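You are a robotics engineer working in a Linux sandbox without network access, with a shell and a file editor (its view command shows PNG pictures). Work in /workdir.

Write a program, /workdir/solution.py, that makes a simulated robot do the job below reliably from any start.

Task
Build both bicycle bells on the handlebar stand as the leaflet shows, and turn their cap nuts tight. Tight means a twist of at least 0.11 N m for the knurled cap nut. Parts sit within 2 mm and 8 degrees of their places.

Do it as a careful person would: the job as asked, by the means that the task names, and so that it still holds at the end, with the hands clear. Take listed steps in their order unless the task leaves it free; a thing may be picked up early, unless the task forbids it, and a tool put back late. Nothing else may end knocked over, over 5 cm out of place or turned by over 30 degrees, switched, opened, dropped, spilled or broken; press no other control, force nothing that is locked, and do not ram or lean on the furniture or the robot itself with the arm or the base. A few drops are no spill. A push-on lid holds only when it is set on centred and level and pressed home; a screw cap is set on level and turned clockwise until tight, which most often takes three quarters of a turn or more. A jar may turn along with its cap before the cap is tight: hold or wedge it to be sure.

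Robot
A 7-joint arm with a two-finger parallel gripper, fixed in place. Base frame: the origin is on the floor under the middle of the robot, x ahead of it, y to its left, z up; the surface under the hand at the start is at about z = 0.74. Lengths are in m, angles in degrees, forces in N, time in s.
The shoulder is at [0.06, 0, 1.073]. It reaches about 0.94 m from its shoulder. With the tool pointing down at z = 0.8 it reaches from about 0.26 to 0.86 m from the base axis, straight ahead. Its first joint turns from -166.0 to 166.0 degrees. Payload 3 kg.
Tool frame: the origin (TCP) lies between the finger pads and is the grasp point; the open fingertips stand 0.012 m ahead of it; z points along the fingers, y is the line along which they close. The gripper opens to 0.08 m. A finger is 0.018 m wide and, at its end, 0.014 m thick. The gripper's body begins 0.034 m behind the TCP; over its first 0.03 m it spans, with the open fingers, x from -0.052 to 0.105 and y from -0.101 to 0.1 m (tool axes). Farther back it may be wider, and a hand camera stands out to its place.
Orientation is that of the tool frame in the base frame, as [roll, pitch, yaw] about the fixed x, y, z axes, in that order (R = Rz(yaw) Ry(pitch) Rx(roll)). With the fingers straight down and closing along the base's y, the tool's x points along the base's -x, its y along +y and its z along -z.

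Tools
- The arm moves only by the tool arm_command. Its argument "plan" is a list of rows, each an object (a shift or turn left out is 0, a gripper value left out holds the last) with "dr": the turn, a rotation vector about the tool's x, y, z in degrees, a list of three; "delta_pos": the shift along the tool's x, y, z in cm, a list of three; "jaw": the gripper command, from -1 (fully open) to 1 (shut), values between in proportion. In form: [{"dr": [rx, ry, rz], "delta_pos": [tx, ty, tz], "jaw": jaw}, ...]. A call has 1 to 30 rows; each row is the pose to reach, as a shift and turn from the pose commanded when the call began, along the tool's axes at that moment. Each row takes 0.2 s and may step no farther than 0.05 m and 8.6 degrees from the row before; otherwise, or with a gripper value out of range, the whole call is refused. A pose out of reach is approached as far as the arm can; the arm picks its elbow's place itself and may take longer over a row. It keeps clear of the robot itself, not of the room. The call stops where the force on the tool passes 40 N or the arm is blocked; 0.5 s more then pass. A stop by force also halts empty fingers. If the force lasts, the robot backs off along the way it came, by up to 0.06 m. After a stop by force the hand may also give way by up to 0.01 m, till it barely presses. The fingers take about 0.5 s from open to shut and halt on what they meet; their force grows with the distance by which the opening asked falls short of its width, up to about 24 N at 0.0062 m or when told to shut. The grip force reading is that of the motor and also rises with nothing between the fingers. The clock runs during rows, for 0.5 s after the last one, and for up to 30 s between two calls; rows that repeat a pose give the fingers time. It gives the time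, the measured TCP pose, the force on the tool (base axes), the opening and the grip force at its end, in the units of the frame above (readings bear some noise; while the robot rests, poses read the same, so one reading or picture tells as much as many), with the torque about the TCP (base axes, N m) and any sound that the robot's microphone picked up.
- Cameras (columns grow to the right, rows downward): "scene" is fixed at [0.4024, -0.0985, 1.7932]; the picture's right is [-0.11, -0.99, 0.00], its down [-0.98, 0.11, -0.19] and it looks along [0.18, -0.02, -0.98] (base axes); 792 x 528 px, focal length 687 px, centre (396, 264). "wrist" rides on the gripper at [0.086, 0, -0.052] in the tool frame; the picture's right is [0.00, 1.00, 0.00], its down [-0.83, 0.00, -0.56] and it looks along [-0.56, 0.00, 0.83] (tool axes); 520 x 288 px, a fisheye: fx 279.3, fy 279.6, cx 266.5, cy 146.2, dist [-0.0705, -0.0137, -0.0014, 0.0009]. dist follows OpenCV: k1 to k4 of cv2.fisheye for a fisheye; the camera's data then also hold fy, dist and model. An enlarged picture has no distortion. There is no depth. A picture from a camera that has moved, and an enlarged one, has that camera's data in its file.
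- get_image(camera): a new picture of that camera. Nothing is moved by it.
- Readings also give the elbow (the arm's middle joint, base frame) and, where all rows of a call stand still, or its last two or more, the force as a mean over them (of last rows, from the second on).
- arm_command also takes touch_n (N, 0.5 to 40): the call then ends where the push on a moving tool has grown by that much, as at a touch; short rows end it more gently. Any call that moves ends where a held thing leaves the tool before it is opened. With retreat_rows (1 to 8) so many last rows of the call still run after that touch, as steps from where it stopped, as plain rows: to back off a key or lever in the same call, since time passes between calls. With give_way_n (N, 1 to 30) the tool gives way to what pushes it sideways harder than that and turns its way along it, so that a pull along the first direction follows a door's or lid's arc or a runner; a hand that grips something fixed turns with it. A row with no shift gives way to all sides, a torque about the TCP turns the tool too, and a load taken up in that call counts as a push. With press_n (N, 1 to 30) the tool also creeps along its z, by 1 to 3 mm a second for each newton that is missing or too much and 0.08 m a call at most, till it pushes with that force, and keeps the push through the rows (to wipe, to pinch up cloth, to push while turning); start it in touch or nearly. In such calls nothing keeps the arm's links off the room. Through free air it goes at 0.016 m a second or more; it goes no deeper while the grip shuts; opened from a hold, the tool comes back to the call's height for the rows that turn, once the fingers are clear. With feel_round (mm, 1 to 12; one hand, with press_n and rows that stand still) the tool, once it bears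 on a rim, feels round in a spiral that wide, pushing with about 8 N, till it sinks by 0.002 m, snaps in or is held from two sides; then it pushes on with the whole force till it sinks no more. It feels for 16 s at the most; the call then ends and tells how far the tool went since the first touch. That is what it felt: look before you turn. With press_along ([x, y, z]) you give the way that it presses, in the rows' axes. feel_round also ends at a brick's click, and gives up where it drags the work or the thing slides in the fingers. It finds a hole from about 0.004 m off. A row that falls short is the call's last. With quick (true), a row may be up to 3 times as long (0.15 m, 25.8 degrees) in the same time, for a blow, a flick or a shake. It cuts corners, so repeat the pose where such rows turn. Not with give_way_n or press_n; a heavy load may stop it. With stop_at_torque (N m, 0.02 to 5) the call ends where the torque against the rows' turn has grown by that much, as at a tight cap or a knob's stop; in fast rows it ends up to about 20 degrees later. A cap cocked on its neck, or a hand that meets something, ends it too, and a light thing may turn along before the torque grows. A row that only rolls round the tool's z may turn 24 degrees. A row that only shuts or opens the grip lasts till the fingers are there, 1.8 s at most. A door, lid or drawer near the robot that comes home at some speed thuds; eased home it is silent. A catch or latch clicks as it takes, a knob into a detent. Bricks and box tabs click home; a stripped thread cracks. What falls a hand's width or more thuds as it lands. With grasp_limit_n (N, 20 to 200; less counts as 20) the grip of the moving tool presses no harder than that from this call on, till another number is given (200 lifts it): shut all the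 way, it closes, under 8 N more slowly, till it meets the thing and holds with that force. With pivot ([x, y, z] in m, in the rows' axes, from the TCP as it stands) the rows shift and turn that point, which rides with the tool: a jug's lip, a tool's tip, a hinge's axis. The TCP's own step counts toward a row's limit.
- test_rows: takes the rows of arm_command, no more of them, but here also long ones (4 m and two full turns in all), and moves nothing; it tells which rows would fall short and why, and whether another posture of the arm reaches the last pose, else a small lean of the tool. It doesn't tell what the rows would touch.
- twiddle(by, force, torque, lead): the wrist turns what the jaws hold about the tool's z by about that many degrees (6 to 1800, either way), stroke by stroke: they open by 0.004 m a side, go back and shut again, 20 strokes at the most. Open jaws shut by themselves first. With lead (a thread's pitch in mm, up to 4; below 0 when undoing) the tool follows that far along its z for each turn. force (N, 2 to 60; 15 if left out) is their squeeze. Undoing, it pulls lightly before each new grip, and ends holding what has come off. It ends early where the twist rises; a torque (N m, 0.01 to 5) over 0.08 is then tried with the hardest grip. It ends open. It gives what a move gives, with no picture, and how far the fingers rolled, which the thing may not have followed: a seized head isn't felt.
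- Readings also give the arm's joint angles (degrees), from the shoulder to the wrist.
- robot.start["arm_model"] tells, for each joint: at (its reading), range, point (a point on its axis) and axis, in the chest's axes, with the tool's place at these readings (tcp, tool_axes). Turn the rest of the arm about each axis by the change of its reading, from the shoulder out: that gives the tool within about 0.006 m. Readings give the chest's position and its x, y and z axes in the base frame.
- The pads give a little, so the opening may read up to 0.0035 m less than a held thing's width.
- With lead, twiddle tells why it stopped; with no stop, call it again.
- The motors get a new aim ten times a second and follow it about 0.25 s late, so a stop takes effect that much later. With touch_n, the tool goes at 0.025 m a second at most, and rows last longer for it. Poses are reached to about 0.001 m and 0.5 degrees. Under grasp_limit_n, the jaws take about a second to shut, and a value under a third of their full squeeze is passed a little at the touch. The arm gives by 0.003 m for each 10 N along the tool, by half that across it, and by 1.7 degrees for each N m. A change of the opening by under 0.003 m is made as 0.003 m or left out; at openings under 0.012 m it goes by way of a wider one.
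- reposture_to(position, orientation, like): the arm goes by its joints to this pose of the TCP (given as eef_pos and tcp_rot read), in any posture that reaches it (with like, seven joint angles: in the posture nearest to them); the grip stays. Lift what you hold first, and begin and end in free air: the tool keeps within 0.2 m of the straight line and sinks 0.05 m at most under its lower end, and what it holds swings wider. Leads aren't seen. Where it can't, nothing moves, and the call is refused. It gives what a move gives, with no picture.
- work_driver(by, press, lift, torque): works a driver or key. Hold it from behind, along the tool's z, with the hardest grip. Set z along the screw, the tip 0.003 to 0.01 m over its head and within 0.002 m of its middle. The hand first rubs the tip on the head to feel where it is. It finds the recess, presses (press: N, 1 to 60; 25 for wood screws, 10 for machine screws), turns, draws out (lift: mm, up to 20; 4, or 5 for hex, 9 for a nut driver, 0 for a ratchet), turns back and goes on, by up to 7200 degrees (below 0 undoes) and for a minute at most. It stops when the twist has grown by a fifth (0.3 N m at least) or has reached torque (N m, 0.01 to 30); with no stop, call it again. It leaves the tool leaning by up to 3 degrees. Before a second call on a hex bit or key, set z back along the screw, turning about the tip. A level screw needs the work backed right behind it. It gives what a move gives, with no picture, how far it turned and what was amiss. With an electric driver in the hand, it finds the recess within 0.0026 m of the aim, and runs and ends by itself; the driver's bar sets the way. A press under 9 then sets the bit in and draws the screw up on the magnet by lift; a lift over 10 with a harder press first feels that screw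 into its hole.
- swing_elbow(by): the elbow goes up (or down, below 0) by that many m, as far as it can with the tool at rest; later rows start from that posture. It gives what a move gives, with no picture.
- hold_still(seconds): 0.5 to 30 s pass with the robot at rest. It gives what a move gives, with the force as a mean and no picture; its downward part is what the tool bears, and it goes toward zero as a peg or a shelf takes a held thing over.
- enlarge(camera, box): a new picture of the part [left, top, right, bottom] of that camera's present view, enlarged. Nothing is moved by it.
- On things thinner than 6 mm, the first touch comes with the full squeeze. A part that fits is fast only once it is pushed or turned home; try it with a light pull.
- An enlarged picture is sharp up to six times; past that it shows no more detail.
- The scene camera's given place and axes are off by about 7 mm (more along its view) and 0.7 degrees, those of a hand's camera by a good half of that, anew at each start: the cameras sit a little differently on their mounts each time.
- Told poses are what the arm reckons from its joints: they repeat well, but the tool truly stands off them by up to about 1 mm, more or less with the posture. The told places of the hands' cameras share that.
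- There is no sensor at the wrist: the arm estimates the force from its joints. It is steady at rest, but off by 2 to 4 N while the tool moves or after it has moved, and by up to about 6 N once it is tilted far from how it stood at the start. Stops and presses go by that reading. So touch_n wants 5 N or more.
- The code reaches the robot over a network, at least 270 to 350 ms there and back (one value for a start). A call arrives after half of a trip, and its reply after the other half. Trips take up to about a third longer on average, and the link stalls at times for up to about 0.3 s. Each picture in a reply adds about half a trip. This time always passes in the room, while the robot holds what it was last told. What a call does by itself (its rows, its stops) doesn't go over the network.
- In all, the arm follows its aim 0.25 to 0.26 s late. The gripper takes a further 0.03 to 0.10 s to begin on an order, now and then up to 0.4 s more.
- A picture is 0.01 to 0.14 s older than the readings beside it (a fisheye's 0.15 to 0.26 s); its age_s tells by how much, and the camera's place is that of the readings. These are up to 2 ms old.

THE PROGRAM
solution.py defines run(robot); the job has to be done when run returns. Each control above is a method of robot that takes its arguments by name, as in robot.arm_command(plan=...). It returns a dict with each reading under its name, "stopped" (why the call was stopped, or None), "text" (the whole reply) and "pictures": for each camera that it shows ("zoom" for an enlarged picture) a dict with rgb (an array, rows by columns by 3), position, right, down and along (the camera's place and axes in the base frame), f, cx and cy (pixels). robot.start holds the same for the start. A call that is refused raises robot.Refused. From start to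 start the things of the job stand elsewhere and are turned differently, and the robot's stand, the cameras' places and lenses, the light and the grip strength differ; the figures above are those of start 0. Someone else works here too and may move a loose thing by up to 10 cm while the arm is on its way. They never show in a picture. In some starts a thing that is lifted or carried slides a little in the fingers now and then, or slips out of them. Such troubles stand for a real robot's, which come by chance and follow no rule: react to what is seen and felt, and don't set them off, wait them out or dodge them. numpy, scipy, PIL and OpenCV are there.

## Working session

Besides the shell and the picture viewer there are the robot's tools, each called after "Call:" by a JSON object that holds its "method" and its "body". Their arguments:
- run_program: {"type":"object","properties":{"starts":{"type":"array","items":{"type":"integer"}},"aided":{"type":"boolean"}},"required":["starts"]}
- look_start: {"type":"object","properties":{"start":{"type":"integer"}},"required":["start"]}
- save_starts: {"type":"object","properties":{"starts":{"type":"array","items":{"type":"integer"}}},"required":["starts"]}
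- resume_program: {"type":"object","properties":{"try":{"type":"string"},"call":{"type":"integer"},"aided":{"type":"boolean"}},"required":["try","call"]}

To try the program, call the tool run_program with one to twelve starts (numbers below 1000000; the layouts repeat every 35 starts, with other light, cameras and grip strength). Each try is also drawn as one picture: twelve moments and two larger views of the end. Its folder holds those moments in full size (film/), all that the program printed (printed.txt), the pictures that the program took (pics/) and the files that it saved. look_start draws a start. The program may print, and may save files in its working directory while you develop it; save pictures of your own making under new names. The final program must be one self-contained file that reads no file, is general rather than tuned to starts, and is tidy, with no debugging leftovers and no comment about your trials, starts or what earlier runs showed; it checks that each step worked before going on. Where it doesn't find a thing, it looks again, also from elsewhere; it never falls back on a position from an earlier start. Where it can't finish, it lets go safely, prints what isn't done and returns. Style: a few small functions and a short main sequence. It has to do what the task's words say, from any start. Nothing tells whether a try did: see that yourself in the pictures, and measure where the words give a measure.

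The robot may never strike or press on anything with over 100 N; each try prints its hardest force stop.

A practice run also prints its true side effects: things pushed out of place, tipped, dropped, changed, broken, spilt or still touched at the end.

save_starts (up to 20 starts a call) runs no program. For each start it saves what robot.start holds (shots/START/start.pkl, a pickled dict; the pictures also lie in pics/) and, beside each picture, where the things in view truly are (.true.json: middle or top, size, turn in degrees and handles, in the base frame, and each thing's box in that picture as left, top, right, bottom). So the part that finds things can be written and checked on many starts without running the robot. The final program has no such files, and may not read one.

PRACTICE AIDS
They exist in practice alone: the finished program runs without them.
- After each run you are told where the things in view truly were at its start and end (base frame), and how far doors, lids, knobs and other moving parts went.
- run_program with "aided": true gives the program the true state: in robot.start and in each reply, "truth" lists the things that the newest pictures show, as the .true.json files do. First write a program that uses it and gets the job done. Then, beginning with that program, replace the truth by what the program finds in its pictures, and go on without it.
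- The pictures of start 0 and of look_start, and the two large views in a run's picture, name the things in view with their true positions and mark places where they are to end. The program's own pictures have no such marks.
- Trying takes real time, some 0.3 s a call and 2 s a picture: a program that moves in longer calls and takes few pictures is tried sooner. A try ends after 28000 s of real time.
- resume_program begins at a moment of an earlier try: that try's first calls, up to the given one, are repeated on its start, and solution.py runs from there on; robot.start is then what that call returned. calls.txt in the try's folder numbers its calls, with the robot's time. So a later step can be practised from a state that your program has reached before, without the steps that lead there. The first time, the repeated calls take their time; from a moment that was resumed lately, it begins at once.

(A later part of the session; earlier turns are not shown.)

```bash
cd /workdir && cat src/a_geom.py src/b_solid.py src/c_parts.py src/d_fit.py
```

```text
"""Builds two bicycle bells on the handlebar stand.

The hand camera finds every part by fitting a model of it to pictures. A part that lies on its side or upside
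down is first turned over on a free patch of the table; then it is set on its pin and looked at again.
Poses are 4 x 4 matrices in metres; the models are written in millimetres.
"""
import collections
import copy
import itertools

import cv2
import numpy as np
from scipy import ndimage
from scipy.spatial import ConvexHull
from scipy.spatial.transform import Rotation

MM = 0.001
X, Y, Z = np.eye(3)
inv, norm = np.linalg.inv, np.linalg.norm


# ---------------------------------------------------------------- poses

def pose(position=(0, 0, 0), rotation=np.eye(3)):
    matrix = np.eye(4)
    matrix[:3, :3], matrix[:3, 3] = rotation, position
    return matrix


def shift(x=0.0, y=0.0, z=0.0):
    return pose((x, y, z))


def raised(matrix, by):
    return shift(z=by) @ matrix


def turn(axis, degrees):
    return pose(rotation=cv2.Rodrigues(np.radians(degrees) * np.asarray(axis, float))[0])


def nudge(step):
    """The pose of three shifts and a rotation vector."""
    return pose(step[:3], cv2.Rodrigues(np.array(step[3:6], float))[0])


def rotvec(matrix):
    return Rotation.from_matrix(matrix[:3, :3]).as_rotvec()


def moved(matrix, points):
    return np.asarray(points) @ matrix[:3, :3].T + matrix[:3, 3]


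def angle(a, b):
    return np.degrees(np.arctan2(norm(np.cross(a, b)), np.dot(a, b)))


def swing(a, b):
    """The least turn that takes direction a to direction b."""
    axis = np.cross(a, b)
    return turn(axis / norm(axis) if norm(axis) > 1e-9 else X, angle(a, b))


def tilt(matrix):
    return angle(matrix[:3, 2], Z)


def bearing(vector):
    return np.degrees(np.arctan2(vector[1], vector[0]))


# ---------------------------------------------------------------- models

# The paints of models and pictures. Polished steel is a MIRROR: it shows the table, or a GLINT where it reflects upward.
TABLE, PALE, DARK, BLUE, RED, YELLOW, MIRROR, GLINT, WOOD, ORANGE, UNSEEN = range(11)


class Solid:
    """A convex body: its corners, its faces as planes, its paint and points along its sharp edges."""

    def __init__(self, corners, paint, creases=(), spacing=0.7):
        self.corners, self.paint, self.spacing, self.sunk = np.array(corners, float) * MM, paint, spacing * MM, 0.0
        hull = ConvexHull(self.corners)
        self.planes, self.triangles, self.normals = np.unique(hull.equations.round(6), axis=0), hull.simplices, hull.equations[:, :3]
        self.creases = np.concatenate([np.zeros((0, 6))] + [along(np.array(line) * MM, self.spacing) for line in creases])


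def along(line, spacing):
    """Evenly spaced points of a polyline, each followed by the line's direction there."""
    steps = np.diff(line, axis=0)
    lengths = norm(steps, axis=1) + 1e-12
    ends = np.cumsum(lengths)
    at = np.arange(spacing / 2, ends[-1], spacing)
    index = np.searchsorted(ends, at)
    direction = steps[index] / lengths[index, None]
    return np.hstack([line[index + 1] - direction * (ends[index] - at)[:, None], direction])


def ring(radius, z, at=(0, 0)):
    turns = np.linspace(0, 2 * np.pi, 49 if radius > 9 else 25)
    return np.c_[at[0] + radius * np.cos(turns), at[1] + radius * np.sin(turns), z + 0 * turns]


def turned(profile, paint, at=(0, 0), sharp=True, spacing=0.7):
    """A round body from its (radius, height) profile."""
    rings = [ring(radius, z, at) for radius, z in profile]
    return Solid(np.concatenate(rings), paint, rings if sharp else (), spacing)


def hole(radius, z, chamfer=0.6):
    """The mouth of a hole in the face at height z; the edge of the bore is sunk into the part."""
    sunk = chamfer if z > 1 else -chamfer
    mouth = Solid(np.vstack([ring(radius + chamfer, z + side) for side in (-0.02, 0.02)]), DARK, [ring(radius, z - sunk)], 0.5)
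    mouth.sunk = sunk * MM
    return mouth


def slab(outline, low, high, paint, spacing=0.7):
    rings = [[(x, y, z) for x, y in outline + outline[:1]] for z in (low, high)]
    return Solid(rings[0] + rings[1], paint, rings + [list(pair) for pair in zip(*rings)][1:], spacing)


def block(xs, ys, zs, paint, radius=0.0, spacing=0.7):
    """A box with rounded edges."""
    ball = np.array([v for v in itertools.product((-1, 0, 1), repeat=3) if any(v)], float)
    ball *= radius / norm(ball, axis=1)[:, None]
    inner = np.array(list(itertools.product(*[(low + radius, high - radius) for low, high in (xs, ys, zs)])))
    return Solid((inner[:, None] + ball).reshape(-1, 3), paint, spacing=spacing)


def hidden(points, eye, solids):
    """Which points have one of the solids between them and the eye."""
    result = np.zeros(len(points), bool)
    for solid in solids:
        normals, offsets = solid.planes[:, :3], solid.planes[:, 3] + 0.08 * MM
        at_point, at_eye = points @ normals.T + offsets, normals @ eye + offsets
        open_to = np.flatnonzero(~((at_point > 0) & (at_eye > 0)).any(axis=1))
        at_point = at_point[open_to]
        crossing = at_point / (at_point - at_eye + 1e-15)
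        enters = np.where(at_point > 0, crossing, 0).max(axis=1, initial=0)
        result[open_to] |= enters < np.where(at_eye > 0, crossing, 1).min(axis=1, initial=1)
    return result


def visible_edges(solids, to_camera, blockers=()):
    """Points and directions of the outlines and creases that a camera sees; blockers are (solids, their pose)."""
    found = []
    for solid in solids:
        seen = moved(to_camera, solid.corners)
        rim = cv2.convexHull(np.float32(1000 * seen[:, :2] / seen[:, 2:]), returnPoints=False)[:, 0]
        rim = along(solid.corners[np.r_[rim, rim[0]]], solid.spacing)
        found += [np.c_[rim, rim[:, :3]], np.c_[solid.creases, solid.creases[:, :3] + solid.sunk * Z]]
    found, eye = np.concatenate(found), inv(to_camera)[:3, 3]
    for others, where in [*blockers, (solids, np.eye(4))]:
        found = found[~hidden(moved(inv(where), found[:, 6:]), moved(inv(where), eye), others)]
    return found[:, :3], found[:, 3:6]


# Where the pads may take a part: the middle between them, their distance, half the extent of what they touch, the
# turns about the part's axis, and the lowest height for the fingertips on its seat (None if it isn't seated so).
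Grip = collections.namedtuple("Grip", "centre width half_x half_z yaws floor")


def round_grip(height, width, half_z, floor):
    return [Grip((0, 0, height), width, 0.5, half_z, range(0, 360, 6), floor)]


class Kind:
    """A kind of part. Its z axis runs up through its hole, as it sits in the finished bell.

    paints gives the area in square millimetres that each paint shows from above; turns tells in how many ways
    the part fits its seat, 0 for a round one.
    """

    def __init__(self, name, solids, paints, grips, turns=0):
        self.name, self.solids, self.paints, self.grips, self.turns = name, solids, paints, grips, turns
        self.corners = np.concatenate([solid.corners for solid in solids])
        self.surface = np.concatenate([self.corners] + [solid.creases[::3, :3] for solid in solids])
        self.middle = (self.corners.min(axis=0) + self.corners.max(axis=0)) / 2
        self.size = np.ptp(self.corners, axis=0).max()


def toothed(radius, low, high, teeth, paint):
    """A gear wheel: a disc with the outlines of its teeth as creases."""
    turns = (np.arange(teeth)[:, None] + (-0.33, -0.12, 0.12, 0.33)) * 2 * np.pi / teeth
    radii, rims = radius + np.array([0, 1, 1, 0]), [ring(radius, low), ring(radius, high)]
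    tops = np.stack([radii * np.cos(turns), radii * np.sin(turns), high - 0.4 + 0 * turns], axis=2)
    return Solid(np.vstack(rims), paint, [*tops, *(tops - (high - low - 0.8) * Z)], 0.5)


def rectangle(x0, x1, half_width):
    return [(x0, -half_width), (x1, -half_width), (x1, half_width), (x0, half_width)]


def dome(name, paint):
    profile = [(29.2, 0), (29.25, 6), (28.6, 11), (26.4, 15), (22, 18), (17, 20), (11, 21.3), (3.5, 21.7)]
    shell = Solid(np.vstack([ring(*step) for step in profile]), paint, [ring(27.8, 0)], 1.2)
    from_inside = hole(2.7, 20.6, 0.25)
    from_inside.sunk = -21 * MM
    return Kind(name, [shell, hole(2.7, 21.7, 0.25), from_inside], {paint: 2700}, round_grip(5, 58, 3, -2))


LEVER = Kind("thumb lever", [
    block((-34.15, -22.05), (-7.05, 7.05), (0, 15.9), PALE, 1.8), slab(rectangle(-23, -3, 3.5), 0, 2.8, PALE),
    slab([(3, -2.25), (21.3, -4.85), (21.3, 4.85), (3, 2.25)], 0, 2.8, PALE),
    turned([(5, 0), (5, 6.7)], PALE), hole(2.22, 6.7), hole(2.22, 0)], {PALE: 480},
    [Grip((-28.1, 0, 8), 14, 4, 4, (0, 180), 0), Grip((-6.4, 0, 2), 55.4, 3.5, 2, (90, 270), None)], turns=1)
GEAR = Kind("gear", [toothed(10, 4.1, 8.05, 26, BLUE), turned([(3.4, 0), (3.4, 4.1)], BLUE), hole(2.23, 8.05), hole(2.23, 0)],
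            {BLUE: 380}, round_grip(6, 20.3, 1.8, 3.2))
STRIKER = Kind("striker", [
    slab(rectangle(-21, 21, 5.95), 4.9, 6.9, MIRROR), turned([(4.3, 0), (4.3, 5)], MIRROR),
    turned([(6.55, 4.9), (6.55, 8.3)], MIRROR), hole(2.75, 8.3), hole(2.75, 0),
    *[turned([(r, 6.9), (r, top)], paint, (x, 0)) for x in (-17, 17) for r, top, paint in ((5.15, 8.45, YELLOW), (1.95, 9.3, MIRROR))]],
    {PALE: 350, YELLOW: 130},
    [*[Grip((x, 0, 5.9), 12, 7.5, 1, (0, 180), 2.7) for x in (-13, 13)], Grip((0, 0, 6.8), 44, 2, 1.6, (90, 270), None)], turns=2)
SPACER = Kind("spacer", [turned([(5.65, 0), (6.03, 0.4), (6.03, 7.7), (5.65, 8.1)], DARK, sharp=False), hole(2.76, 8.1), hole(2.76, 0)],
              {DARK: 140}, round_grip(4.05, 12, 3, 0.7))
DOMES = [dome("red dome", RED), dome("brass dome", YELLOW)]
NUT = Kind("cap nut", [turned([(7.72, 0), (7.72, 8.45), (6.05, 11.45), (0.1, 13)], MIRROR), hole(2.6, 0)],
           {PALE: 130, DARK: 70}, round_grip(5.5, 15.2, 3, 1.5))

# The stand's x axis runs along its bar; the levers point to -y. A bell's origin is the middle of its plate.
BELLS = [shift(x * MM, 0, 67.4 * MM) for x in (-55.05, 55.05)]
LEVER_SEAT = shift(0, -17.08 * MM) @ turn(Z, 56.7)
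GEAR_SEAT = shift(14.66 * MM, 5.27 * MM)


def bell_base():
    def at(seat, x=0, y=0):
        return tuple(moved(seat, (x * MM, y * MM, 0))[:2] / MM)
    return [turned([(26.03, -2.9), (26.03, 0)], DARK, spacing=1),
            slab([at(LEVER_SEAT, *corner) for corner in rectangle(-20.8, -6, 7.9)], -2.9, 0, DARK),
            turned([(4, 0), (4, 3.8)], PALE), turned([(2.5, 0), (2.5, 33.6), (1.3, 35.6)], MIRROR),
            *[turned([(2, 0), (2, top - 0.8), (1.4, top)], MIRROR, at(seat)) for seat, top in ((LEVER_SEAT, 9.2), (GEAR_SEAT, 8.7))],
            *[turned([(1.5, 0), (1.5, 3.5)], DARK, at(LEVER_SEAT, -16, y)) for y in (-6.5, 6.5)]]


def placed(solids, where):
    """Copies of the solids at another pose."""
    copies = [copy.copy(solid) for solid in solids]
    for solid in copies:
        solid.corners, solid.planes, solid.normals = moved(where, solid.corners), solid.planes @ inv(where), solid.normals @ where[:3, :3].T
        solid.creases = np.hstack([moved(where, solid.creases[:, :3]), solid.creases[:, 3:] @ where[:3, :3].T])
    return copies


STAND = [block((-110, 110), (-45, 45), (0, 15.5), BLUE, 2, spacing=3),
         *[block((x - 6, x + 6), (-15, 15), (10, 66), BLUE, 2, spacing=3) for x in (-99.2, 99.2)],
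         *placed([turned([(11, -115), (11, 115)], MIRROR, spacing=30)], shift(z=50 * MM) @ turn(Y, 90))]
BELL_BASES = [placed(bell_base(), bell) for bell in BELLS]
WHOLE_STAND = Kind("stand", STAND + BELL_BASES[0] + BELL_BASES[1], {BLUE: 0}, [], turns=1)


def fingers(opening):
    """Both fingers in the tool's axes: the pad, the steel behind it and the shank."""
    def piece(paint, side, *sections):
        corners = [(x, side * (opening / MM / 2 + y), z) for half, z, *ys in sections for y in ys for x in (-half, half)]
        return Solid(corners, paint)
    return [piece(paint, side, *sections) for side in (-1, 1) for paint, *sections in (
        (DARK, (9.07, 10.85, 0.2, 9.46), (9.07, -4.5, 0.2, 9.5)), (PALE, (9.07, 10.85, 9.46, 14.25), (9.07, -4.5, 9.5, 14.5)),
        (PALE, (9.07, -4.5, 8.3, 15.5), (10.5, -25, 15, 29)))]


# ---------------------------------------------------------------- fitting models to pictures

def pixels(shot, points):
    """Where points, given in the camera's axes, fall in its picture."""
    return shot.focal * points[..., :2] / np.maximum(points[..., 2:], 1e-3) + shot.centre


def edge_profiles(shot, to_camera, points, directions, reach):
    """For model edge points: pixels, normals and the picture's relative contrast along each normal."""
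    at = pixels(shot, moved(to_camera, points))
    tangent = pixels(shot, moved(to_camera, points + directions * 0.1 * MM)) - at
    tangent /= norm(tangent, axis=1)[:, None] + 1e-12
    normal = tangent @ [[0, 1], [-1, 0]]
    steps = np.arange(-reach - 1, reach + 2)[None, :, None]
    lines = [np.float32(at[:, None] + steps * normal[:, None] + side * tangent[:, None]) for side in (-2, 0, 2)]
    colour = sum(cv2.remap(shot.smooth, line, None, cv2.INTER_LINEAR, borderMode=cv2.BORDER_REPLICATE) for line in lines) / 3
    brightness = ndimage.uniform_filter1d(colour.mean(axis=2), 9, axis=1)[:, 1:-1]
    contrast = norm(colour[:, 2:] - colour[:, :-2], axis=2)
    contrast[((at < 3) | (at > np.array(shot.smooth.shape[1::-1]) - 4)).any(axis=1)] = 0
    return at, normal, contrast, contrast / (brightness + 30)


def match_edges(shot, solids, to_camera, blockers, reach):
    """Pairs the model's edge points with the picture's edges up to reach (m) away: points, pixels, normals, weights."""
    points, directions = visible_edges(solids, to_camera, blockers)
    if not len(points):
        return points, np.zeros((0, 2)), np.zeros((0, 2)), np.zeros(0)
    reach = int(max(3, reach * shot.focal / max(moved(to_camera, points)[:, 2].mean(), 0.02)))
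    at, normal, contrast, relative = edge_profiles(shot, to_camera, points, directions, reach)
    clarity = (relative ** 2 / (relative ** 2 + 0.12 ** 2))[:, 1:-1]
    peaks = (contrast[:, 1:-1] > contrast[:, :-2]) & (contrast[:, 1:-1] >= contrast[:, 2:])
    best = (peaks * clarity * np.exp(-(np.arange(1 - reach, reach) / reach) ** 2)).argmax(axis=1)
    rows = np.arange(len(at))
    before, top, after = (contrast[rows, best + k] for k in range(3))
    offset = best + 1 - reach + np.clip(0.5 * (before - after) / np.minimum(before - 2 * top + after, -1e-6), -1, 1)
    return points, at + offset[:, None] * normal, normal, (peaks * clarity)[rows, best]


def fit(scenes, place, spread, reaches):
    """Adjusts parameters until the models' edges lie on the pictures' edges.

    scenes holds (shot, solids, blockers); place(parameters) gives each scene's model-to-camera pose; spread is how
    far from zero each parameter is expected. Returns the parameters and the share of edges that the pictures show.
    """
    x, spread = np.zeros(len(spread)), np.array(spread, float)
    for reach in reaches:
        pairs = [match_edges(shot, solids, to_camera, blockers, reach * MM)
                 for (shot, solids, blockers), to_camera in zip(scenes, place(x))]
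        clarity = np.concatenate([pair[3] for pair in pairs])

        def misses(values):
            gaps = []
            for (shot, _, _), to_camera, (points, at, normal, _) in zip(scenes, place(values), pairs):
                seen = moved(to_camera, points)
                gaps.append(((pixels(shot, seen) - at) * normal).sum(axis=1) * seen[:, 2] / shot.focal / MM)
            return np.concatenate(gaps)

        slopes = np.stack([misses(x + step) - misses(x) for step in np.eye(len(x)) * 1e-6], axis=1) / 1e-6
        miss, step, scale = misses(x), np.zeros(len(x)), 0.3 * reach
        for _ in range(4):
            weight = clarity / (1 + ((miss + slopes @ step) / scale) ** 2) ** 2 / (3 * scale) ** 2
            normal_matrix = slopes.T * weight @ slopes + np.diag(spread ** -2)
            step = -np.linalg.solve(normal_matrix, slopes.T * weight @ miss + x / spread ** 2)
        x = x + step
    return x, (clarity * np.exp(-(misses(x) / 0.25) ** 2)).sum() / max(len(clarity), 1)
```

```bash
cd /workdir && cat src/e_see.py src/f_arm.py
```

```text
# ---------------------------------------------------------------- colours

def colour_features(image):
    """Redness, blueness and brightness, all logarithmic."""
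    logs = np.log(image + 4)
    return logs[..., 0] - logs[..., 1], logs[..., 2] - logs[..., 1], logs.mean(axis=2)


def table_colour(image):
    red, blue, bright = colour_features(image)
    green = (red < -0.1) & (blue < 0.05)
    return np.array([np.median(feature[green]) for feature in (red, blue, bright)]) if green.mean() > 0.1 else None


def paint_labels(image, table):
    """Sorts the pixels by paint; the table's colour sets the white balance."""
    red, blue, bright = colour_features(image)
    red, blue = red - (table[0] + 0.245), blue - (table[1] + 0.12)
    labels = np.where(bright > table[2] - 0.15, PALE, DARK).astype(np.uint8)
    labels[(red < -0.12) & (bright > table[2] - 0.85)] = TABLE
    labels[(red > 0.14) & (blue < -0.1)] = WOOD
    labels[(red > 0.37) & (blue < -0.3)] = ORANGE
    labels[blue > 0.14] = BLUE
    labels[red > 0.58] = RED
    labels[(blue < -0.6) & (red < -0.75 * blue)] = YELLOW
    near = [cv2.dilate(np.uint8(labels == paint), np.ones((5, 5))) > 0 for paint in (TABLE, WOOD)]
    labels[near[0] & near[1] & (labels == np.clip(labels, PALE, DARK)) & (blue < -0.08) & (bright < table[2] + 0.3)] = WOOD
    return labels


def corner_pixels(shot, solid, to_camera, scale=1.0, origin=(0, 0)):
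    """A solid's corners in a picture, in sixteenths of a pixel."""
    return np.int32(np.clip((pixels(shot, moved(to_camera, solid.corners)) - origin) * scale, -1e5, 1e5) * 16)


def painted(shot, solids, to_camera, scale, origin, size):
    """A drawing of the solids' paints."""
    canvas, eye, up = np.zeros((size, size), np.uint8), inv(to_camera)[:3, 3], shot.camera[2, :3] @ to_camera[:3, :3]
    for solid in sorted(solids, key=lambda s: s.corners[:, 2].max() if eye[2] > 0 else -s.corners[:, 2].min()):
        if solid.sunk * (eye[2] - solid.corners[0, 2]) < 0:
            continue
        corners = corner_pixels(shot, solid, to_camera, scale, origin)
        cv2.fillConvexPoly(canvas, cv2.convexHull(corners), solid.paint, shift=4)
        if solid.paint == MIRROR:
            ray = solid.corners.mean(axis=0) - eye
            facing = solid.normals @ ray
            glinting = (facing < 0) & (ray @ up > 2 * facing * (solid.normals @ up))
            cv2.fillPoly(canvas, corners[solid.triangles[glinting]], GLINT, shift=4) if glinting.any() else None
    return canvas


def paint_gains(labels, paint):
    """How much each pixel speaks for or against a surface of this paint."""
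    gains = np.full(UNSEEN + 1, -0.4, np.float32)
    gains[[TABLE, WOOD]], gains[PALE] = -0.7, 0
    if paint == MIRROR:
        gains[:], gains[[PALE, DARK]] = -0.03, 0.3
    elif paint == GLINT:
        gains[[PALE, DARK, TABLE, WOOD]] = 1, 0.2, -0.5, -0.5
    elif paint == YELLOW:
        gains[[WOOD, ORANGE, RED]] = -0.25, 0, 0
    elif paint != RED:
        gains[DARK] = 0.1
    gains[[paint, UNSEEN]] = 1, 0
    return gains[labels]


def orientations(kind):
    """Ways in which a part may lie."""
    if kind.turns:
        return [turn(Z, yaw) @ turn(Y, pitch) @ turn(X, roll) for yaw in range(0, 360 // kind.turns, 12)
                for roll in (0, 35, -35, 75, -75, 100, -100, 180) for pitch in ((0, 17, -17) if abs(roll) < 40 else (0,))]
    leans = {GEAR: (16, 33, 60, 90, 120, 150), SPACER: (30, 60, 90), NUT: (25, 60, 90, 125, 160)}.get(kind, (10, 20, 35))
    return [np.eye(4), turn(X, 180)] + [turn(Z, yaw) @ turn(X, lean) for lean in leans for yaw in range(0, 360, 20)]


def nearest_point(shots, spots, guess):
    """The point that the shots show at these pixels; along a single ray it stays near the guess."""
    matrix, vector = np.eye(3) * 1e-4, guess * 1e-4
    for shot, spot in zip(shots, spots):
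        ray = shot.camera[:3, :3] @ np.r_[(spot - shot.centre) / shot.focal, 1]
        across = np.eye(3) - np.outer(ray, ray) / ray.dot(ray)
        matrix, vector = matrix + across, vector + across @ shot.camera[:3, 3]
    return np.linalg.solve(matrix, vector)


def paint_search(kind, shots, guess, turns, slack):
    """For each orientation, the place within slack of the guess where the paints agree best: (score, pose), best first."""
    paints, size, windows = sorted({solid.paint for solid in kind.solids} | {GLINT}), 56, []
    for shot in shots:
        seen = moved(inv(shot.camera), guess)
        scale = 42 * seen[2] / (kind.size * shot.focal)
        margin = int(42 * slack / kind.size) + 1
        origin = pixels(shot, seen) - size / 2 / scale
        warp = np.c_[np.eye(2) * scale, margin - origin * scale]
        gains = [cv2.warpAffine(cv2.GaussianBlur(paint_gains(shot.labels, paint), (0, 0), 0.4 / scale), warp,
                                (size + 2 * margin,) * 2) for paint in paints]
        windows.append((shot, scale, origin, margin, np.dstack(gains)))
    found = []
    for rotation in turns:
        where, score, spots = shift(*guess) @ rotation @ shift(*-kind.middle), 0, []
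        for shot, scale, origin, margin, gains in windows:
            drawing = painted(shot, kind.solids, inv(shot.camera) @ where, scale, origin, size)
            _, best, _, corner = cv2.minMaxLoc(cv2.matchTemplate(gains, np.float32(drawing[..., None] == paints), cv2.TM_CCORR))
            score += best / len(shots)
            spots.append(origin + (size / 2 + np.array(corner) - margin) / scale)
        found.append((score, shift(*nearest_point(shots, spots, guess) - guess) @ where))
    return sorted(found, key=lambda item: -item[0])


def paint_agreement(kind, shot, where):
    """From about 1 for the right part in the right pose down to 0; its paint spilling over the outline counts against."""
    size, to_camera = shot.labels.shape[0], inv(shot.camera) @ where
    drawing = painted(shot, kind.solids, to_camera, 1, (0, 0), size)
    gains = sum(paint_gains(shot.labels[drawing == paint], paint).sum() for paint in np.unique(drawing[drawing > 0]))
    reach = int(2.5 * MM * shot.focal / max(moved(to_camera, kind.middle)[2], 0.05))
    around = (cv2.dilate(drawing, np.ones((2 * reach + 1,) * 2)) > 0) & (drawing == 0)
    area = ((drawing > 0) & (drawing != MIRROR) & (shot.labels != UNSEEN)).sum() + 0.3 * (drawing == MIRROR).sum()
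    return (gains - np.isin(shot.labels[around], list(kind.paints)).sum()) / (area + 50)


def edges_explained(kind, shot, where):
    """How many cells of a 1.5 mm grid hold an edge of the picture that lies on one of the model's."""
    to_camera = inv(shot.camera) @ where
    points, at, _, clarity = match_edges(shot, kind.solids, to_camera, [(shot.fingers, inv(where) @ shot.tool)], 0.3 * MM)
    scale = shot.focal * MM / moved(to_camera, kind.middle)[2]
    close = norm(at - pixels(shot, moved(to_camera, points)), axis=1) < 0.25 * scale
    return len(np.unique(np.rint(at[close & (clarity > 0.4)] / scale / 1.5), axis=0))


def refine(kind, shots, where, reaches, spread=(3, 3, 10), blockers=(), line=None):
    """Fits a part's pose to the edges. Returns the pose and the share of edges seen.

    spread tells how far off the pose may be: across and along a line (the first line of sight) in mm, and in degrees.
    """
    middle = moved(where, kind.middle)
    axes = shift(*middle) @ swing(Z, middle - shots[0].camera[:3, 3] if line is None else line)
    scenes = [(shot, kind.solids, [(solids, inv(where) @ at) for solids, at in [(shot.fingers, shot.tool), *blockers]]) for shot in shots]
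    cameras, back = [inv(shot.camera) @ axes for shot in shots], inv(axes) @ where
    x, share = fit(scenes, lambda x: [camera @ nudge(x) @ back for camera in cameras],
                   [spread[0] * MM, spread[0] * MM, spread[1] * MM, *np.radians([spread[2]] * 3)], reaches)
    return axes @ nudge(x) @ back, share


def tooth_turns(kind, where):
    return [where @ turn(Z, yaw) for yaw in ((0, 4.6, 9.2) if kind is GEAR else (0,))]


def hole_light(shots, poses):
    """For poses of a dome, how bright the pictures are where its hole would be."""
    light = 0
    for shot in shots:
        seen = moved(inv(shot.camera), poses[:, :3, 3] + 21.4 * MM * poses[:, :3, 2])
        blurred = cv2.GaussianBlur(np.log(shot.smooth[..., 0] + 10), (0, 0), MM * shot.focal / max(seen[0, 2], 0.05))
        light += cv2.remap(blurred, np.float32(pixels(shot, seen))[None], None, cv2.INTER_LINEAR, borderValue=6)[0]
    return light / len(shots)


def tipped(kind, where, lean):
    """The pose after a turn about the part's middle, given as a rotation vector in degrees."""
    return where @ shift(*kind.middle) @ nudge([0, 0, 0, *np.radians(lean)]) @ shift(*-kind.middle)


Finding = collections.namedtuple("Finding", "rating where share agreement")
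RECOGNISED = 1.95


def finding(kind, shots, where, room, blockers):
    """Fits a part from a rough pose, and rates the result by edges, paints and whether it rests on something."""
    where, share = refine(kind, shots, where, (2.5, 2, 1.5, 1, 0.7, 0.5), blockers=blockers)
    rating = 0
    if kind in DOMES:
        trials = np.array([tipped(kind, where, (*lean, 0)) for lean in itertools.product(range(-36, 37, 3), repeat=2)])
        where, share = refine(kind, shots, trials[hole_light(shots, trials).argmin()], (1.5, 1, 0.7, 0.5), blockers=blockers)
        rating = 0.5 * (4.5 - hole_light(shots, where[None])[0])
    agreement = np.mean([paint_agreement(kind, shot, where) for shot in shots])
    rating += np.mean([edges_explained(kind, shot, where) for shot in shots]) / (2 * kind.size / MM)
    rating += 2 * share + agreement - 0.25 * min(abs(room.hovering(kind, where)) / (4 * MM), 1) ** 2
    return Finding(rating, where, share, agreement)


def find_pose(kind, shots, guess, room, blockers=()):
    """The best finding for a part that lies near the guess."""
    def best_of(poses, *others):
        return max([finding(kind, shots, where, room, blockers) for where in poses] + [*others], key=lambda found: found.rating)

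    guess = moved(paint_search(kind, shots, guess, orientations(kind)[::5], 0.035)[0][1], kind.middle)
    ranked = [where for _, where in paint_search(kind, shots, guess, orientations(kind), 0.004 + kind.size / 5)]
    distinct, axes = [next(where for where in ranked if tilt(where) < 1)], slice(0 if kind.turns == 1 else 2, 3)
    for where in ranked:
        if len(distinct) < 12 and all(norm((where - other)[:3, axes]) > 0.45 for other in distinct):
            distinct.append(where)
    best = best_of(distinct)
    for lean in (14, 8):
        best = best_of([tipped(kind, best.where, lean * axis) for axis in (X, -X, Y, -Y)], best)
    where, share = max((refine(kind, shots, trial, (1, 0.7, 0.5, 0.4, 0.3), blockers=blockers) for trial in tooth_turns(kind, best.where)),
                       key=lambda result: result[1])
    return best._replace(where=tipped(kind, where, 180 * X) if kind is SPACER and tilt(where) > 90 else where, share=share)


def held_pose(kind, shot, held, blockers=()):
    """Where a held part is now, in the tool's axes, and the share of its edges seen; it may have slid or turned."""
    middle, results = shift(*moved(held, kind.middle)), []
    for x, z, pitch in ((0, 0, 0), (2.5, 2.5, 0), (-2.5, -2.5, 0), (3, -2, 0), (-3, 2, 0), (0, 5, 0), (0, 0, 14), (0, 0, -14)):
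        start = shot.tool @ shift(x * MM, 0, z * MM) @ middle @ turn(Y, pitch) @ inv(middle) @ held
        where, share = refine(kind, [shot], start, (2.5, 2, 1.5, 1, 0.7, 0.5), (3, 2, 6), blockers)
        results.append((share - 0.04 * any((x, z, pitch)), where))
    where, share = refine(kind, [shot], max(results, key=lambda result: result[0])[1], (0.7, 0.5, 0.4, 0.3), (2, 1.5, 5), blockers)
    return inv(shot.tool) @ where, share
# ---------------------------------------------------------------- the arm

FULLY_OPEN = 0.08
DOWN = turn(Y, 180)


def spins(axis, point, radians):
    """Poses of turns about one line, one for each angle."""
    cross = np.cross(np.eye(3), axis)
    result = np.tile(np.eye(4), (len(radians), 1, 1))
    result[:, :3, :3] += np.sin(radians)[:, None, None] * cross + (1 - np.cos(radians))[:, None, None] * (cross @ cross)
    result[:, :3, 3] = point - result[:, :3, :3] @ point
    return result


class Joints:
    """The arm's joints. The elbow is kept on top, because the tool's small errors change with the posture."""

    def __init__(self, start):
        model, chest = start["arm_model"], pose(start["chest position"], np.array(start["chest axes"]).T)
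        self.zero, self.limits, self.points = np.array(model["at"]), np.array(model["range"]), moved(chest, model["point"])
        self.axes = np.array(model["axis"]) @ chest[:3, :3].T
        self.axes /= norm(self.axes, axis=1)[:, None]
        self.tool, self.shoulder = chest @ pose(model["tcp"], np.array(model["tool_axes"]).T), self.points[0]
        self.limits[[3, 5], 0] = 28, 6

    def chain(self, angles):
        """For rows of joint angles: the tool's poses and each joint's axis and point."""
        so_far, axes, points = np.tile(np.eye(4), (len(angles), 1, 1)), [], []
        for axis, point, change in zip(self.axes, self.points, np.radians(angles - self.zero).T):
            axes.append(so_far[:, :3, :3] @ axis)
            points.append(so_far[:, :3, :3] @ point + so_far[:, :3, 3])
            so_far = so_far @ spins(axis, point, change)
        return so_far @ self.tool, np.stack(axes, axis=1), np.stack(points, axis=1)

    def descend(self, tools, swivel, wrist):
        """Joint angles that reach the poses with the third joint at swivel, and their room to the limits in degrees."""
        angles, free = np.tile([0.0, 30, swivel, 100, wrist, 50, 0], (len(tools), 1)), [0, 1, 3, 4, 5]
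        angles[:, 0] = bearing((tools[:, :3, 3] - 0.15 * tools[:, :3, 2] - self.shoulder).T) - 0.6 * swivel
        for _ in range(12):
            now, axes, points = self.chain(angles)
            miss = np.hstack([tools[:, :3, 3] - now[:, :3, 3], 0.2 * (tools[:, :3, 2] - now[:, :3, 2])])
            slopes = np.dstack([np.cross(axes, now[:, None, :3, 3] - points), 0.2 * np.cross(axes, now[:, None, :3, 2])])[:, free]
            step = np.linalg.solve(slopes @ slopes.transpose(0, 2, 1) + 2e-5 * np.eye(5), slopes @ miss[..., None])[..., 0]
            angles[:, free] += np.degrees(step * 0.5 / np.maximum(abs(step).max(axis=1, keepdims=True), 0.5))
        roll = np.degrees(np.arctan2(*[(now[:, :3, k] * tools[:, :3, 0]).sum(axis=1) for k in (1, 0)]))
        middle = self.limits[6].mean()
        angles[:, 6] = (roll - middle + 180) % 360 - 180 + middle
        room = np.minimum(angles - self.limits[:, 0], self.limits[:, 1] - angles).min(axis=1)
        return angles, np.where(norm(miss, axis=1) < 0.5 * MM, room, -99)

    def solve(self, tools):
        """Joint angles for tool poses and how awkward each posture is: 0 for an easy one, infinite if out of reach."""
        tools = np.reshape(tools, (-1, 4, 4))
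        best, strain = np.zeros((len(tools), 7)), np.full(len(tools), np.inf)
        for swivel, wrist in ((0, 0), (25, -90), (-25, 90), (50, -100), (-50, 100)):
            todo = np.flatnonzero(strain > abs(swivel) / 40)
            angles, room = self.descend(tools[todo], swivel, wrist)
            cost = np.where(room > 0, abs(swivel) / 40 + np.maximum(0, 1 - room / 10) ** 2 * 2, np.inf)
            better = cost < strain[todo]
            best[todo[better]], strain[todo[better]] = angles[better], cost[better]
        return best, strain

    def facing(self, azimuth, radius, height, lean=0.0):
        """A tool pose at a distance from the shoulder's axis; the fingers point down and lean outward by so many degrees."""
        return shift(*self.shoulder[:2]) @ turn(Z, azimuth) @ shift(radius, 0, height) @ turn(Y, -lean) @ DOWN


class Arm:
    """Moves the tool and keeps the newest readings."""

    def __init__(self, robot):
        self.robot, self.joints, self.jaw = robot, Joints(robot.start), -1.0
        self.note(robot.start)

    def note(self, reply):
        self.tool = pose(reply["eef_pos"], Rotation.from_euler("xyz", reply["tcp_rot"], degrees=True).as_matrix())
        self.angles, self.opening, self.reply = np.array(reply["joint angles"]), reply["grip_width"], reply
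        return not reply["stopped"]

    def rows(self, ways, **options):
        plan = [{"delta_pos": list(100 * way[:3]), "dr": list(np.degrees(way[3:])), "jaw": self.jaw} for way in ways]
        return self.note(self.robot.arm_command(plan=plan, **options))

    def move(self, target, speed=0.15, **options):
        """A straight move; tells whether it ran without a stop."""
        while True:
            step = inv(self.tool) @ target
            way = np.r_[step[:3, 3], rotvec(step)]
            count = int(max(norm(way[:3]) / (0.2 * speed), np.degrees(norm(way[3:])) / 8)) + 1
            if count < 30:
                return self.rows([way * min(k / count, 1) for k in range(1, count + 2)], **options)
            if not self.rows([way * k / max(count, 31) for k in range(1, 31)], **options):
                return False
            if norm((inv(self.tool) @ target)[:3, 3]) > norm(way[:3]) - MM and norm(way[3:]) < 1:
                return False

    def travel(self, target, angles=None, splits=2):
        """A move by the joints through free air; one that is too wide for the robot is made in halves."""
        angles = self.joints.solve(target)[0][0] if angles is None else angles
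        orientation = Rotation.from_matrix(target[:3, :3]).as_euler("xyz", degrees=True)
        try:
            return self.note(self.robot.reposture_to(position=list(target[:3, 3]), orientation=list(orientation), like=list(angles)))
        except self.robot.Refused as refusal:
            print("  REFUSED", str(refusal)[:150], self.angles, angles.round())  #D
            halfway = (self.angles + angles) / 2
            return (splits > 0 and self.travel(self.joints.chain(halfway[None])[0][0], halfway, splits - 1)
                    and self.travel(target, angles, splits - 1))

    def set_jaws(self, opening):
        self.jaw = float(np.clip(1 - 2 * opening / FULLY_OPEN, -1, 1))
        self.rows([np.zeros(6)] * 2)
```

```bash
cd /workdir && cat src/g_eye.py src/h_room.py; cat t3.py; cat x/debug.py
```

```text
# ---------------------------------------------------------------- the hand camera

def camera_pose(picture):
    left, _, right = np.linalg.svd(np.array([picture[axis] for axis in ("right", "down", "along")]).T)
    return pose(picture["position"], left @ right)


class Shot:
    """An enlarged picture with its paints and the poses of camera and tool."""

    def __init__(self, picture, eye):
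        self.smooth = cv2.GaussianBlur(np.float32(picture["rgb"]), (0, 0), 0.8)
        self.focal, self.centre = picture["f"], np.array([picture["cx"], picture["cy"]]) - 0.5
        self.told, self.fingers = camera_pose(picture), fingers(eye.arm.opening)
        self.locate(eye)
        colour = table_colour(self.smooth)
        eye.table = eye.table if colour is None else colour
        self.labels = paint_labels(self.smooth, eye.table)
        self.labels[self.silhouette(self.fingers, self.tool, MM)] = UNSEEN

    def locate(self, eye):
        self.tool = self.told @ inv(eye.told_mount)
        self.camera = self.tool @ eye.mount

    def silhouette(self, solids, where, margin=0.0):
        mask, to_camera = np.zeros(self.labels.shape, np.uint8), inv(self.camera) @ where
        for solid in solids:
            if moved(to_camera, solid.corners)[:, 2].max() > 0.01:
                cv2.fillConvexPoly(mask, cv2.convexHull(corner_pixels(self, solid, to_camera)), 1, shift=4)
        reach = int(min(margin * self.focal / max(norm(to_camera[:3, 3]), 0.05), 20)) + 1
        return grow(mask, reach) > 0

    def struck_out(self, mask):
        shot = copy.copy(self)
        shot.labels = np.where(mask | self.silhouette(self.fingers, self.tool, 2.5 * MM), UNSEEN, self.labels).astype(np.uint8)
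        return shot

    def without(self, solids, where):
        """The shot with all that lies within the solids' outlines struck out."""
        return self.struck_out(self.silhouette(solids, where, 2 * MM))

    def beside(self, solids, where):
        """The shot with the solids' own paints struck out, so that what lies on them remains."""
        to_camera = inv(self.camera) @ where
        drawing = painted(self, [solid for solid in solids if moved(to_camera, solid.corners)[:, 2].min() > 0.01], to_camera, 1, (0, 0), len(self.labels))
        own = [(grow(np.uint8(drawing == paint), 6) > 0) & ((self.labels == paint) | (paint >= MIRROR)) for paint in range(PALE, GLINT + 1)]
        return self.struck_out(np.any(own, axis=0))


class Eye:
    """The hand camera: where it is told to sit on the tool, and where it is found to sit."""

    def __init__(self, arm):
        self.arm, self.lens, self.table = arm, arm.robot.start["pictures"]["wrist"], np.array([-0.245, -0.12, 4.4])
        self.told_mount = self.mount = inv(arm.tool) @ camera_pose(self.lens)
        self.mounts = []

    def take(self, point=None, span=1.0):
        """A picture that spans so many metres around a point, or the widest one."""
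        lens, (rows, columns) = self.lens, self.lens["rgb"].shape[:2]
        seen = Z if point is None else moved(inv(self.arm.tool @ self.mount), point)
        at = cv2.fisheye.distortPoints((seen[:2] / max(seen[2], 0.01))[None, None], np.array(
            [[lens["f"], 0, lens["cx"]], [0, lens["fy"], lens["cy"]], [0, 0, 1.0]]), np.array(lens["dist"], float))[0, 0]
        half = np.clip(lens["f"] * np.arctan(span / 2 / norm(seen)), columns / 12, rows / 2)
        x, y = np.clip(at, (half, half / 2), (columns - half, rows - half / 2))
        box = [float(edge) for edge in (x - half, y - half / 2, x + half, y + half / 2)]
        shot = Shot(self.arm.robot.enlarge(camera="wrist", box=box)["pictures"]["zoom"], self)
        self.mounts.append(inv(self.arm.tool) @ shot.told)
        self.arm.tool = shot.tool
        return shot

    def average_told_mount(self):
        steps = [inv(self.told_mount) @ mount for mount in self.mounts]
        self.told_mount = self.told_mount @ nudge(np.median([np.r_[step[:3, 3], rotvec(step)] for step in steps], axis=0))
# ---------------------------------------------------------------- what stands on the table

BOARD, STAND_FOOT = 10 * MM, 15.5 * MM


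def grow(image, reach):
    return cv2.dilate(image, cv2.getStructuringElement(cv2.MORPH_ELLIPSE, (2 * reach + 1,) * 2))


def large_patches(mask, cells):
    _, patches, sizes, _ = cv2.connectedComponentsWithStats(cv2.morphologyEx(np.uint8(mask), cv2.MORPH_OPEN, np.ones((9, 9))))
    return (sizes[:, cv2.CC_STAT_AREA] > cells)[patches] & (patches > 0)


def depth_inside(mask):
    """How far each cell is from the mask's border."""
    return cv2.distanceTransform(np.uint8(mask), cv2.DIST_L2, 3) * MM


class Room:
    """Maps of the table, a cell to the millimetre; rows run away from the robot. Heights count from the table's top."""

    def __init__(self, frame):
        self.foot, self.frame, self.shape = frame[:3, 3], frame @ shift(0.25, -0.75), (850, 1500)
        self.loose, self.bulky, self.built = np.zeros((3, *self.shape), np.float32)

    def cells(self, points):
        local = moved(inv(self.frame), points)
        return tuple(np.clip(np.rint(local[..., k] / MM), 0, self.shape[k] - 1).astype(np.int32) for k in (0, 1))

    def point(self, row, column, height=0.0):
        return moved(self.frame, np.stack(np.broadcast_arrays(row * MM, column * MM, height), axis=-1))

    def window(self, point, reach):
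        return tuple(slice(max(int(cell) - reach, 0), min(int(cell) + reach, size)) for cell, size in zip(self.cells(point), self.shape))

    def project(self, shot, labels, height, window):
        """A picture's labels as they fall on the level at that height."""
        rows, columns = window
        to_camera = inv(shot.camera) @ self.frame @ shift(rows.start * MM, columns.start * MM, height)
        lens = np.array([[shot.focal, 0, shot.centre[0]], [0, shot.focal, shot.centre[1]], [0, 0, 1]])
        return cv2.warpPerspective(labels, lens @ (to_camera[:3, [1, 0, 3]] * (MM, MM, 1)), (columns.stop - columns.start, rows.stop - rows.start),
                                   flags=cv2.INTER_NEAREST | cv2.WARP_INVERSE_MAP, borderValue=UNSEEN)

    def carve(self, shots, window, without=((), np.eye(4))):
        """Renews the heights of loose things: a spot is taken if no picture shows the table or a board behind it."""
        labels = [np.where(shot.silhouette(*without, 1.2 * MM), UNSEEN, cv2.medianBlur(shot.labels, 5 if shot.focal > 500 else 3))
                  .astype(np.uint8) for shot in shots]
        taken, maybe = np.zeros((2, *self.loose[window].shape), np.float32)
        for height in np.array([1, 4, 7, 10, 13, 16, 20, 24, 28, 33]) * MM:
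            seen = np.array([self.project(shot, label, height, window) for shot, label in zip(shots, labels)])
            if height < BOARD + MM:
                free = (seen == TABLE).any(axis=0)
                shown = np.any([(view != UNSEEN) > grow(np.uint8(view == WOOD), 2) for view in seen], axis=0)
            else:
                free, shown = ((seen == TABLE) | (seen == WOOD)).any(axis=0), (seen != UNSEEN).sum(axis=0) >= 2
            maybe[~free], taken[shown & ~free] = height, height
        views = np.sum([self.project(shot, shot.labels, 0.0, window) != UNSEEN for shot in shots], axis=0)
        self.loose[window] = np.maximum(taken, np.minimum(self.loose[window], maybe) * (views < 2))

    def survey(self, shots):
        """Renews all maps from wide pictures. Cloth counts as a low mound, and all beyond the table top as a slope."""
        whole = tuple(slice(0, size) for size in self.shape)
        seen = np.array([self.project(shot, shot.labels, 0.0, whole) for shot in shots])
        self.table = (seen == TABLE).any(axis=0)
        cloth = ndimage.binary_fill_holes(large_patches(np.isin(seen, (ORANGE, RED)).any(axis=0) & ~self.table, 7000))
        top = ndimage.binary_fill_holes(large_patches(self.table | (seen == WOOD).any(axis=0) | cloth | (self.built > 0), 100000))
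        rows, columns = np.indices(self.shape)
        far = norm(self.point(rows, columns) - self.foot, axis=2) > 0.62
        self.bulky = np.maximum(np.minimum(3 * depth_inside(~top & far), 0.6), np.minimum(0.6 * depth_inside(cloth), 0.05))
        self.loose[:] = 0
        self.carve(shots, whole)
        self.loose *= top & ~cloth
        wood = seen == WOOD
        seen = np.array([self.project(shot, shot.labels, BOARD, whole) for shot in shots])
        boards = large_patches((wood & (seen == WOOD)).any(axis=0) & ~self.table & ~cloth, 5000)
        for border in cv2.findContours(np.uint8(boards), cv2.RETR_EXTERNAL, cv2.CHAIN_APPROX_SIMPLE)[0]:
            rectangle_cells = cv2.fillConvexPoly(np.zeros(self.shape, np.uint8), np.int32(16 * cv2.boxPoints(cv2.minAreaRect(border))), 1, shift=4)
            self.bulky = np.maximum(self.bulky, BOARD * (rectangle_cells & ~self.table))
        seen = seen[:, ::2, ::2]
        inner = (depth_inside(top) > 0.025) & (depth_inside(~cloth) > 0.006)
        share = inner[::2, ::2] / np.maximum((seen != UNSEEN).sum(axis=0), 1)
        self.paints = {paint: np.float32((seen == paint).sum(axis=0) * share) for paint in (PALE, DARK, BLUE, RED, YELLOW)}
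        self.refresh()

    def build(self, solids, where):
        """Renews the heights of the stand and of what is fitted to it."""
        self.built[:] = 0
        for corners in sorted((moved(where, solid.corners) for solid in solids), key=lambda corners: corners[:, 2].max()):
            cv2.fillConvexPoly(self.built, cv2.convexHull(np.stack(self.cells(corners)[::-1], axis=1)), corners[:, 2].max() - self.foot[2])
        self.refresh()

    def refresh(self):
        heights = np.maximum(np.maximum(self.loose, self.bulky), self.built)
        self.fine, self.coarse = grow(heights, 1), grow(heights, 10)

    def gaps(self, points, coarse=False):
        """How far points are above whatever is under them."""
        return points[..., 2] - self.frame[2, 3] - (self.coarse if coarse else self.fine)[self.cells(points)]

    def hovering(self, kind, where):
        """How far a part is above the nearest of the levels that it may rest on."""
        corners = moved(where, kind.corners)
        levels = np.r_[0, BOARD, STAND_FOOT * self.built[self.cells(corners)].any(), self.built[self.cells(corners)]]
        return min(corners[:, 2].min() - self.foot[2] - levels, key=abs)

    def settled(self, kind, where):
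        gap = self.hovering(kind, where)
        return raised(where, -gap) if abs(gap) < 3.5 * MM else where

    def sightings(self, kind):
        """Places where the paints are as they would be with such a part, the likeliest first."""
        reach = int(0.3 * kind.size / MM) + 2
        disc = np.float32(cv2.getStructuringElement(cv2.MORPH_ELLIPSE, (2 * reach + 1,) * 2)) * 4
        areas = {paint: cv2.filter2D(share, -1, disc) for paint, share in self.paints.items()}
        likeness = 1 - sum(abs(area - kind.paints.get(paint, 0)) for paint, area in areas.items()) / (
            sum(areas.values()) + sum(kind.paints.values()))
        density = cv2.GaussianBlur(sum(self.paints[paint] for paint in kind.paints), (0, 0), reach / 2.5)
        rows, columns = np.nonzero((density == grow(density, reach)) & (likeness > 0.25))
        order = np.argsort(-likeness[rows, columns])
        return list(self.point(2 * rows[order], 2 * columns[order], BOARD))

    def forget(self, point, reach):
        """Strikes the paints around a point off the survey."""
        for share in self.paints.values():
            cv2.circle(share, tuple(int(cell) // 2 for cell in self.cells(point)[::-1]), int(reach / MM / 2), 0, -1)
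"""t3.py RUN:idx[,idx] : offline examine + choose_grasp, draws the fingers on the map"""
from bench import *
ims=[];names=[]
for a in sys.argv[1:]:
    r,ids=a.split(':'); L=load(r); b=builder(r,L); room=b.room
    for c in cases([r],'.'):
        if str(c[1]) not in ids.split(','): continue
        shots=[shot_of(L[j]) for j in (c[1]-1,c[1])]; k=KINDS[c[2]]
        f=find_pose(k,[s.beside(*b.fixed()) for s in shots],c[3],room,[b.fixed()])
        room.carve([s.without(*b.fixed()) for s in shots],room.window(c[3],75),(k.solids,f.where)); room.refresh()
        t=time.time(); ly=room.settled(k,f.where)
        cost,g,direct=b.planner.choose_grasp(k,ly,b.seat(k,1),[])
        if g is None: print(r,c[1],'none'); continue
        cr=b.planner.crowding(g.tool[None],g.grip.width*MM+SLACK)[0]
        print(r,c[1],k.name,'tilt %.0f cost %.1f own %.1f crowd %.1f'%(tilt(ly),cost,g.cost,cr),direct,'rough' if g.grip.centre is None else '','w %.0f lean %.0f pitch %.0f ytilt %.0f'%(g.grip.width,180-tilt(g.tool),angle(g.held[:3,2],-Z),np.degrees(np.arcsin(g.tool[2,1]))),'release tilt %.0f'%tilt(b.planner.release(k,g.held,g.grip.width*MM)[1]@g.held),'%.1fs'%(time.time()-t))
        w=room.window(moved(ly,k.middle),50); K=4
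        im=cv2.resize(cv2.applyColorMap(np.uint8(np.clip(np.sqrt(room.fine[w]/.1),0,1)*255),cv2.COLORMAP_TURBO)[...,::-1],None,fx=K,fy=K,interpolation=cv2.INTER_NEAREST)
        def dots(P,col):
            l=moved(inv(room.frame),P)/MM
            for p in l: cv2.circle(im,(int((p[1]-w[1].start+.5)*K),int((p[0]-w[0].start+.5)*K)),1,col,-1)
        dots(moved(ly,k.surface),(255,255,255)); P=moved(g.tool,finger_points(g.grip.width*MM+SLACK)); dots(P,(255,0,255)); dots(P[room.gaps(P)<0],(255,0,0))
        s=shots[0]; ims+=[np.ascontiguousarray(im[::-1,::-1]),cv2.resize(overlay(s,[(k.solids,inv(s.camera)@f.where,[]),(fingers(g.grip.width*MM+SLACK),inv(s.camera)@g.tool,[])]),(400,400),interpolation=cv2.INTER_AREA)]; names+=[f'{r[9:]} {c[1]}','']
mont(ims,'v/m.png',4,1,names)
import pickle,time,sys,traceback
LOG=[]; OUT=open('trace.txt','w'); BUILDER=[]
_print=print
def print(*a,loud=False):
    _print(*a,file=OUT); OUT.flush()
    if loud or str(a[0]).startswith('Not done'): _print(*a)
def say(who,*a,loud=False):
    print('%4.0f #%d'%(who.arm.reply['time_s'],len(LOG)-1),*[np.round(v,3 if 'examine' in a[0] else 1) if isinstance(v,(np.ndarray,list)) else v for v in a],loud=loud)
def _wrap():
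    init=Shot.__init__
    def new(self,picture,eye):
        init(self,picture,eye)
        self.n=len(LOG)
        LOG.append(dict({k:v for k,v in picture.items() if k!='rgb'},jpg=cv2.imencode('.png',picture['rgb'])[1],grip=eye.arm.opening,tcp=(self.tool[:3,3],self.tool[:3,:3]),q=eye.arm.angles,t=eye.arm.reply['time_s'],told_mount=eye.told_mount,mount=eye.mount,table=eye.table,fits=[]))
    Shot.__init__=new
    global refine
    old=refine
    def refine(kind,shots,where,reaches,*a,**k):
        r=old(kind,shots,where,reaches,*a,**k)
        if sys._getframe(1).f_code.co_name not in('find_pose','finding','<genexpr>','held_pose') or reaches[0]==.7:
            for s in shots: LOG[s.n]['fits'].append((kind.name,where,r[0],r[1],s.camera))
        return r
    global find_pose
    oldf=find_pose
    def find_pose(kind,shots,guess,*a,**k):
        r=oldf(kind,shots,guess,*a,**k)
        for s in shots: LOG[s.n]['fits'].append((kind.name,shift(*guess),r.where,r.share,s.camera))
        return r
    note=Arm.note
    def n2(self,reply):
        ok=note(self,reply)
        if not ok and 'force on the tool changed' not in reply['stopped']: print('  STOP t=%.0f'%reply['time_s'],reply['stopped'][:200])
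        for l in reply['text'].split('\n'):
            if any(w in l for w in('leant','sound','thud','click','crack','heard','short')) and not l.startswith('stopped'): print('  NOTE t=%.0f'%reply['time_s'],l[:150])
        return ok
    Arm.note=n2
    binit=Builder.__init__
    def b2(self,robot): binit(self,robot); BUILDER.append(self)
    Builder.__init__=b2
_wrap()
np.set_printoptions(precision=4,suppress=True,linewidth=160)
_run=run
def run(robot):
    t0=time.process_time()
    try: _run(robot)
    except Exception: print(traceback.format_exc()[-900:],loud=True)
    finally:
        s=BUILDER[0]; print('end t=%.0f cpu %.0f shots %d'%(s.arm.reply['time_s'],time.process_time()-t0,len(LOG)),loud=True)
        pickle.dump(LOG,open('log.pkl','wb'))
        pickle.dump(dict(stand=s.stand,room={k:v for k,v in s.room.__dict__.items() if k in('frame',)},start={k:v for k,v in robot.start.items() if k!='pictures'}),open('extra.pkl','wb'))
```

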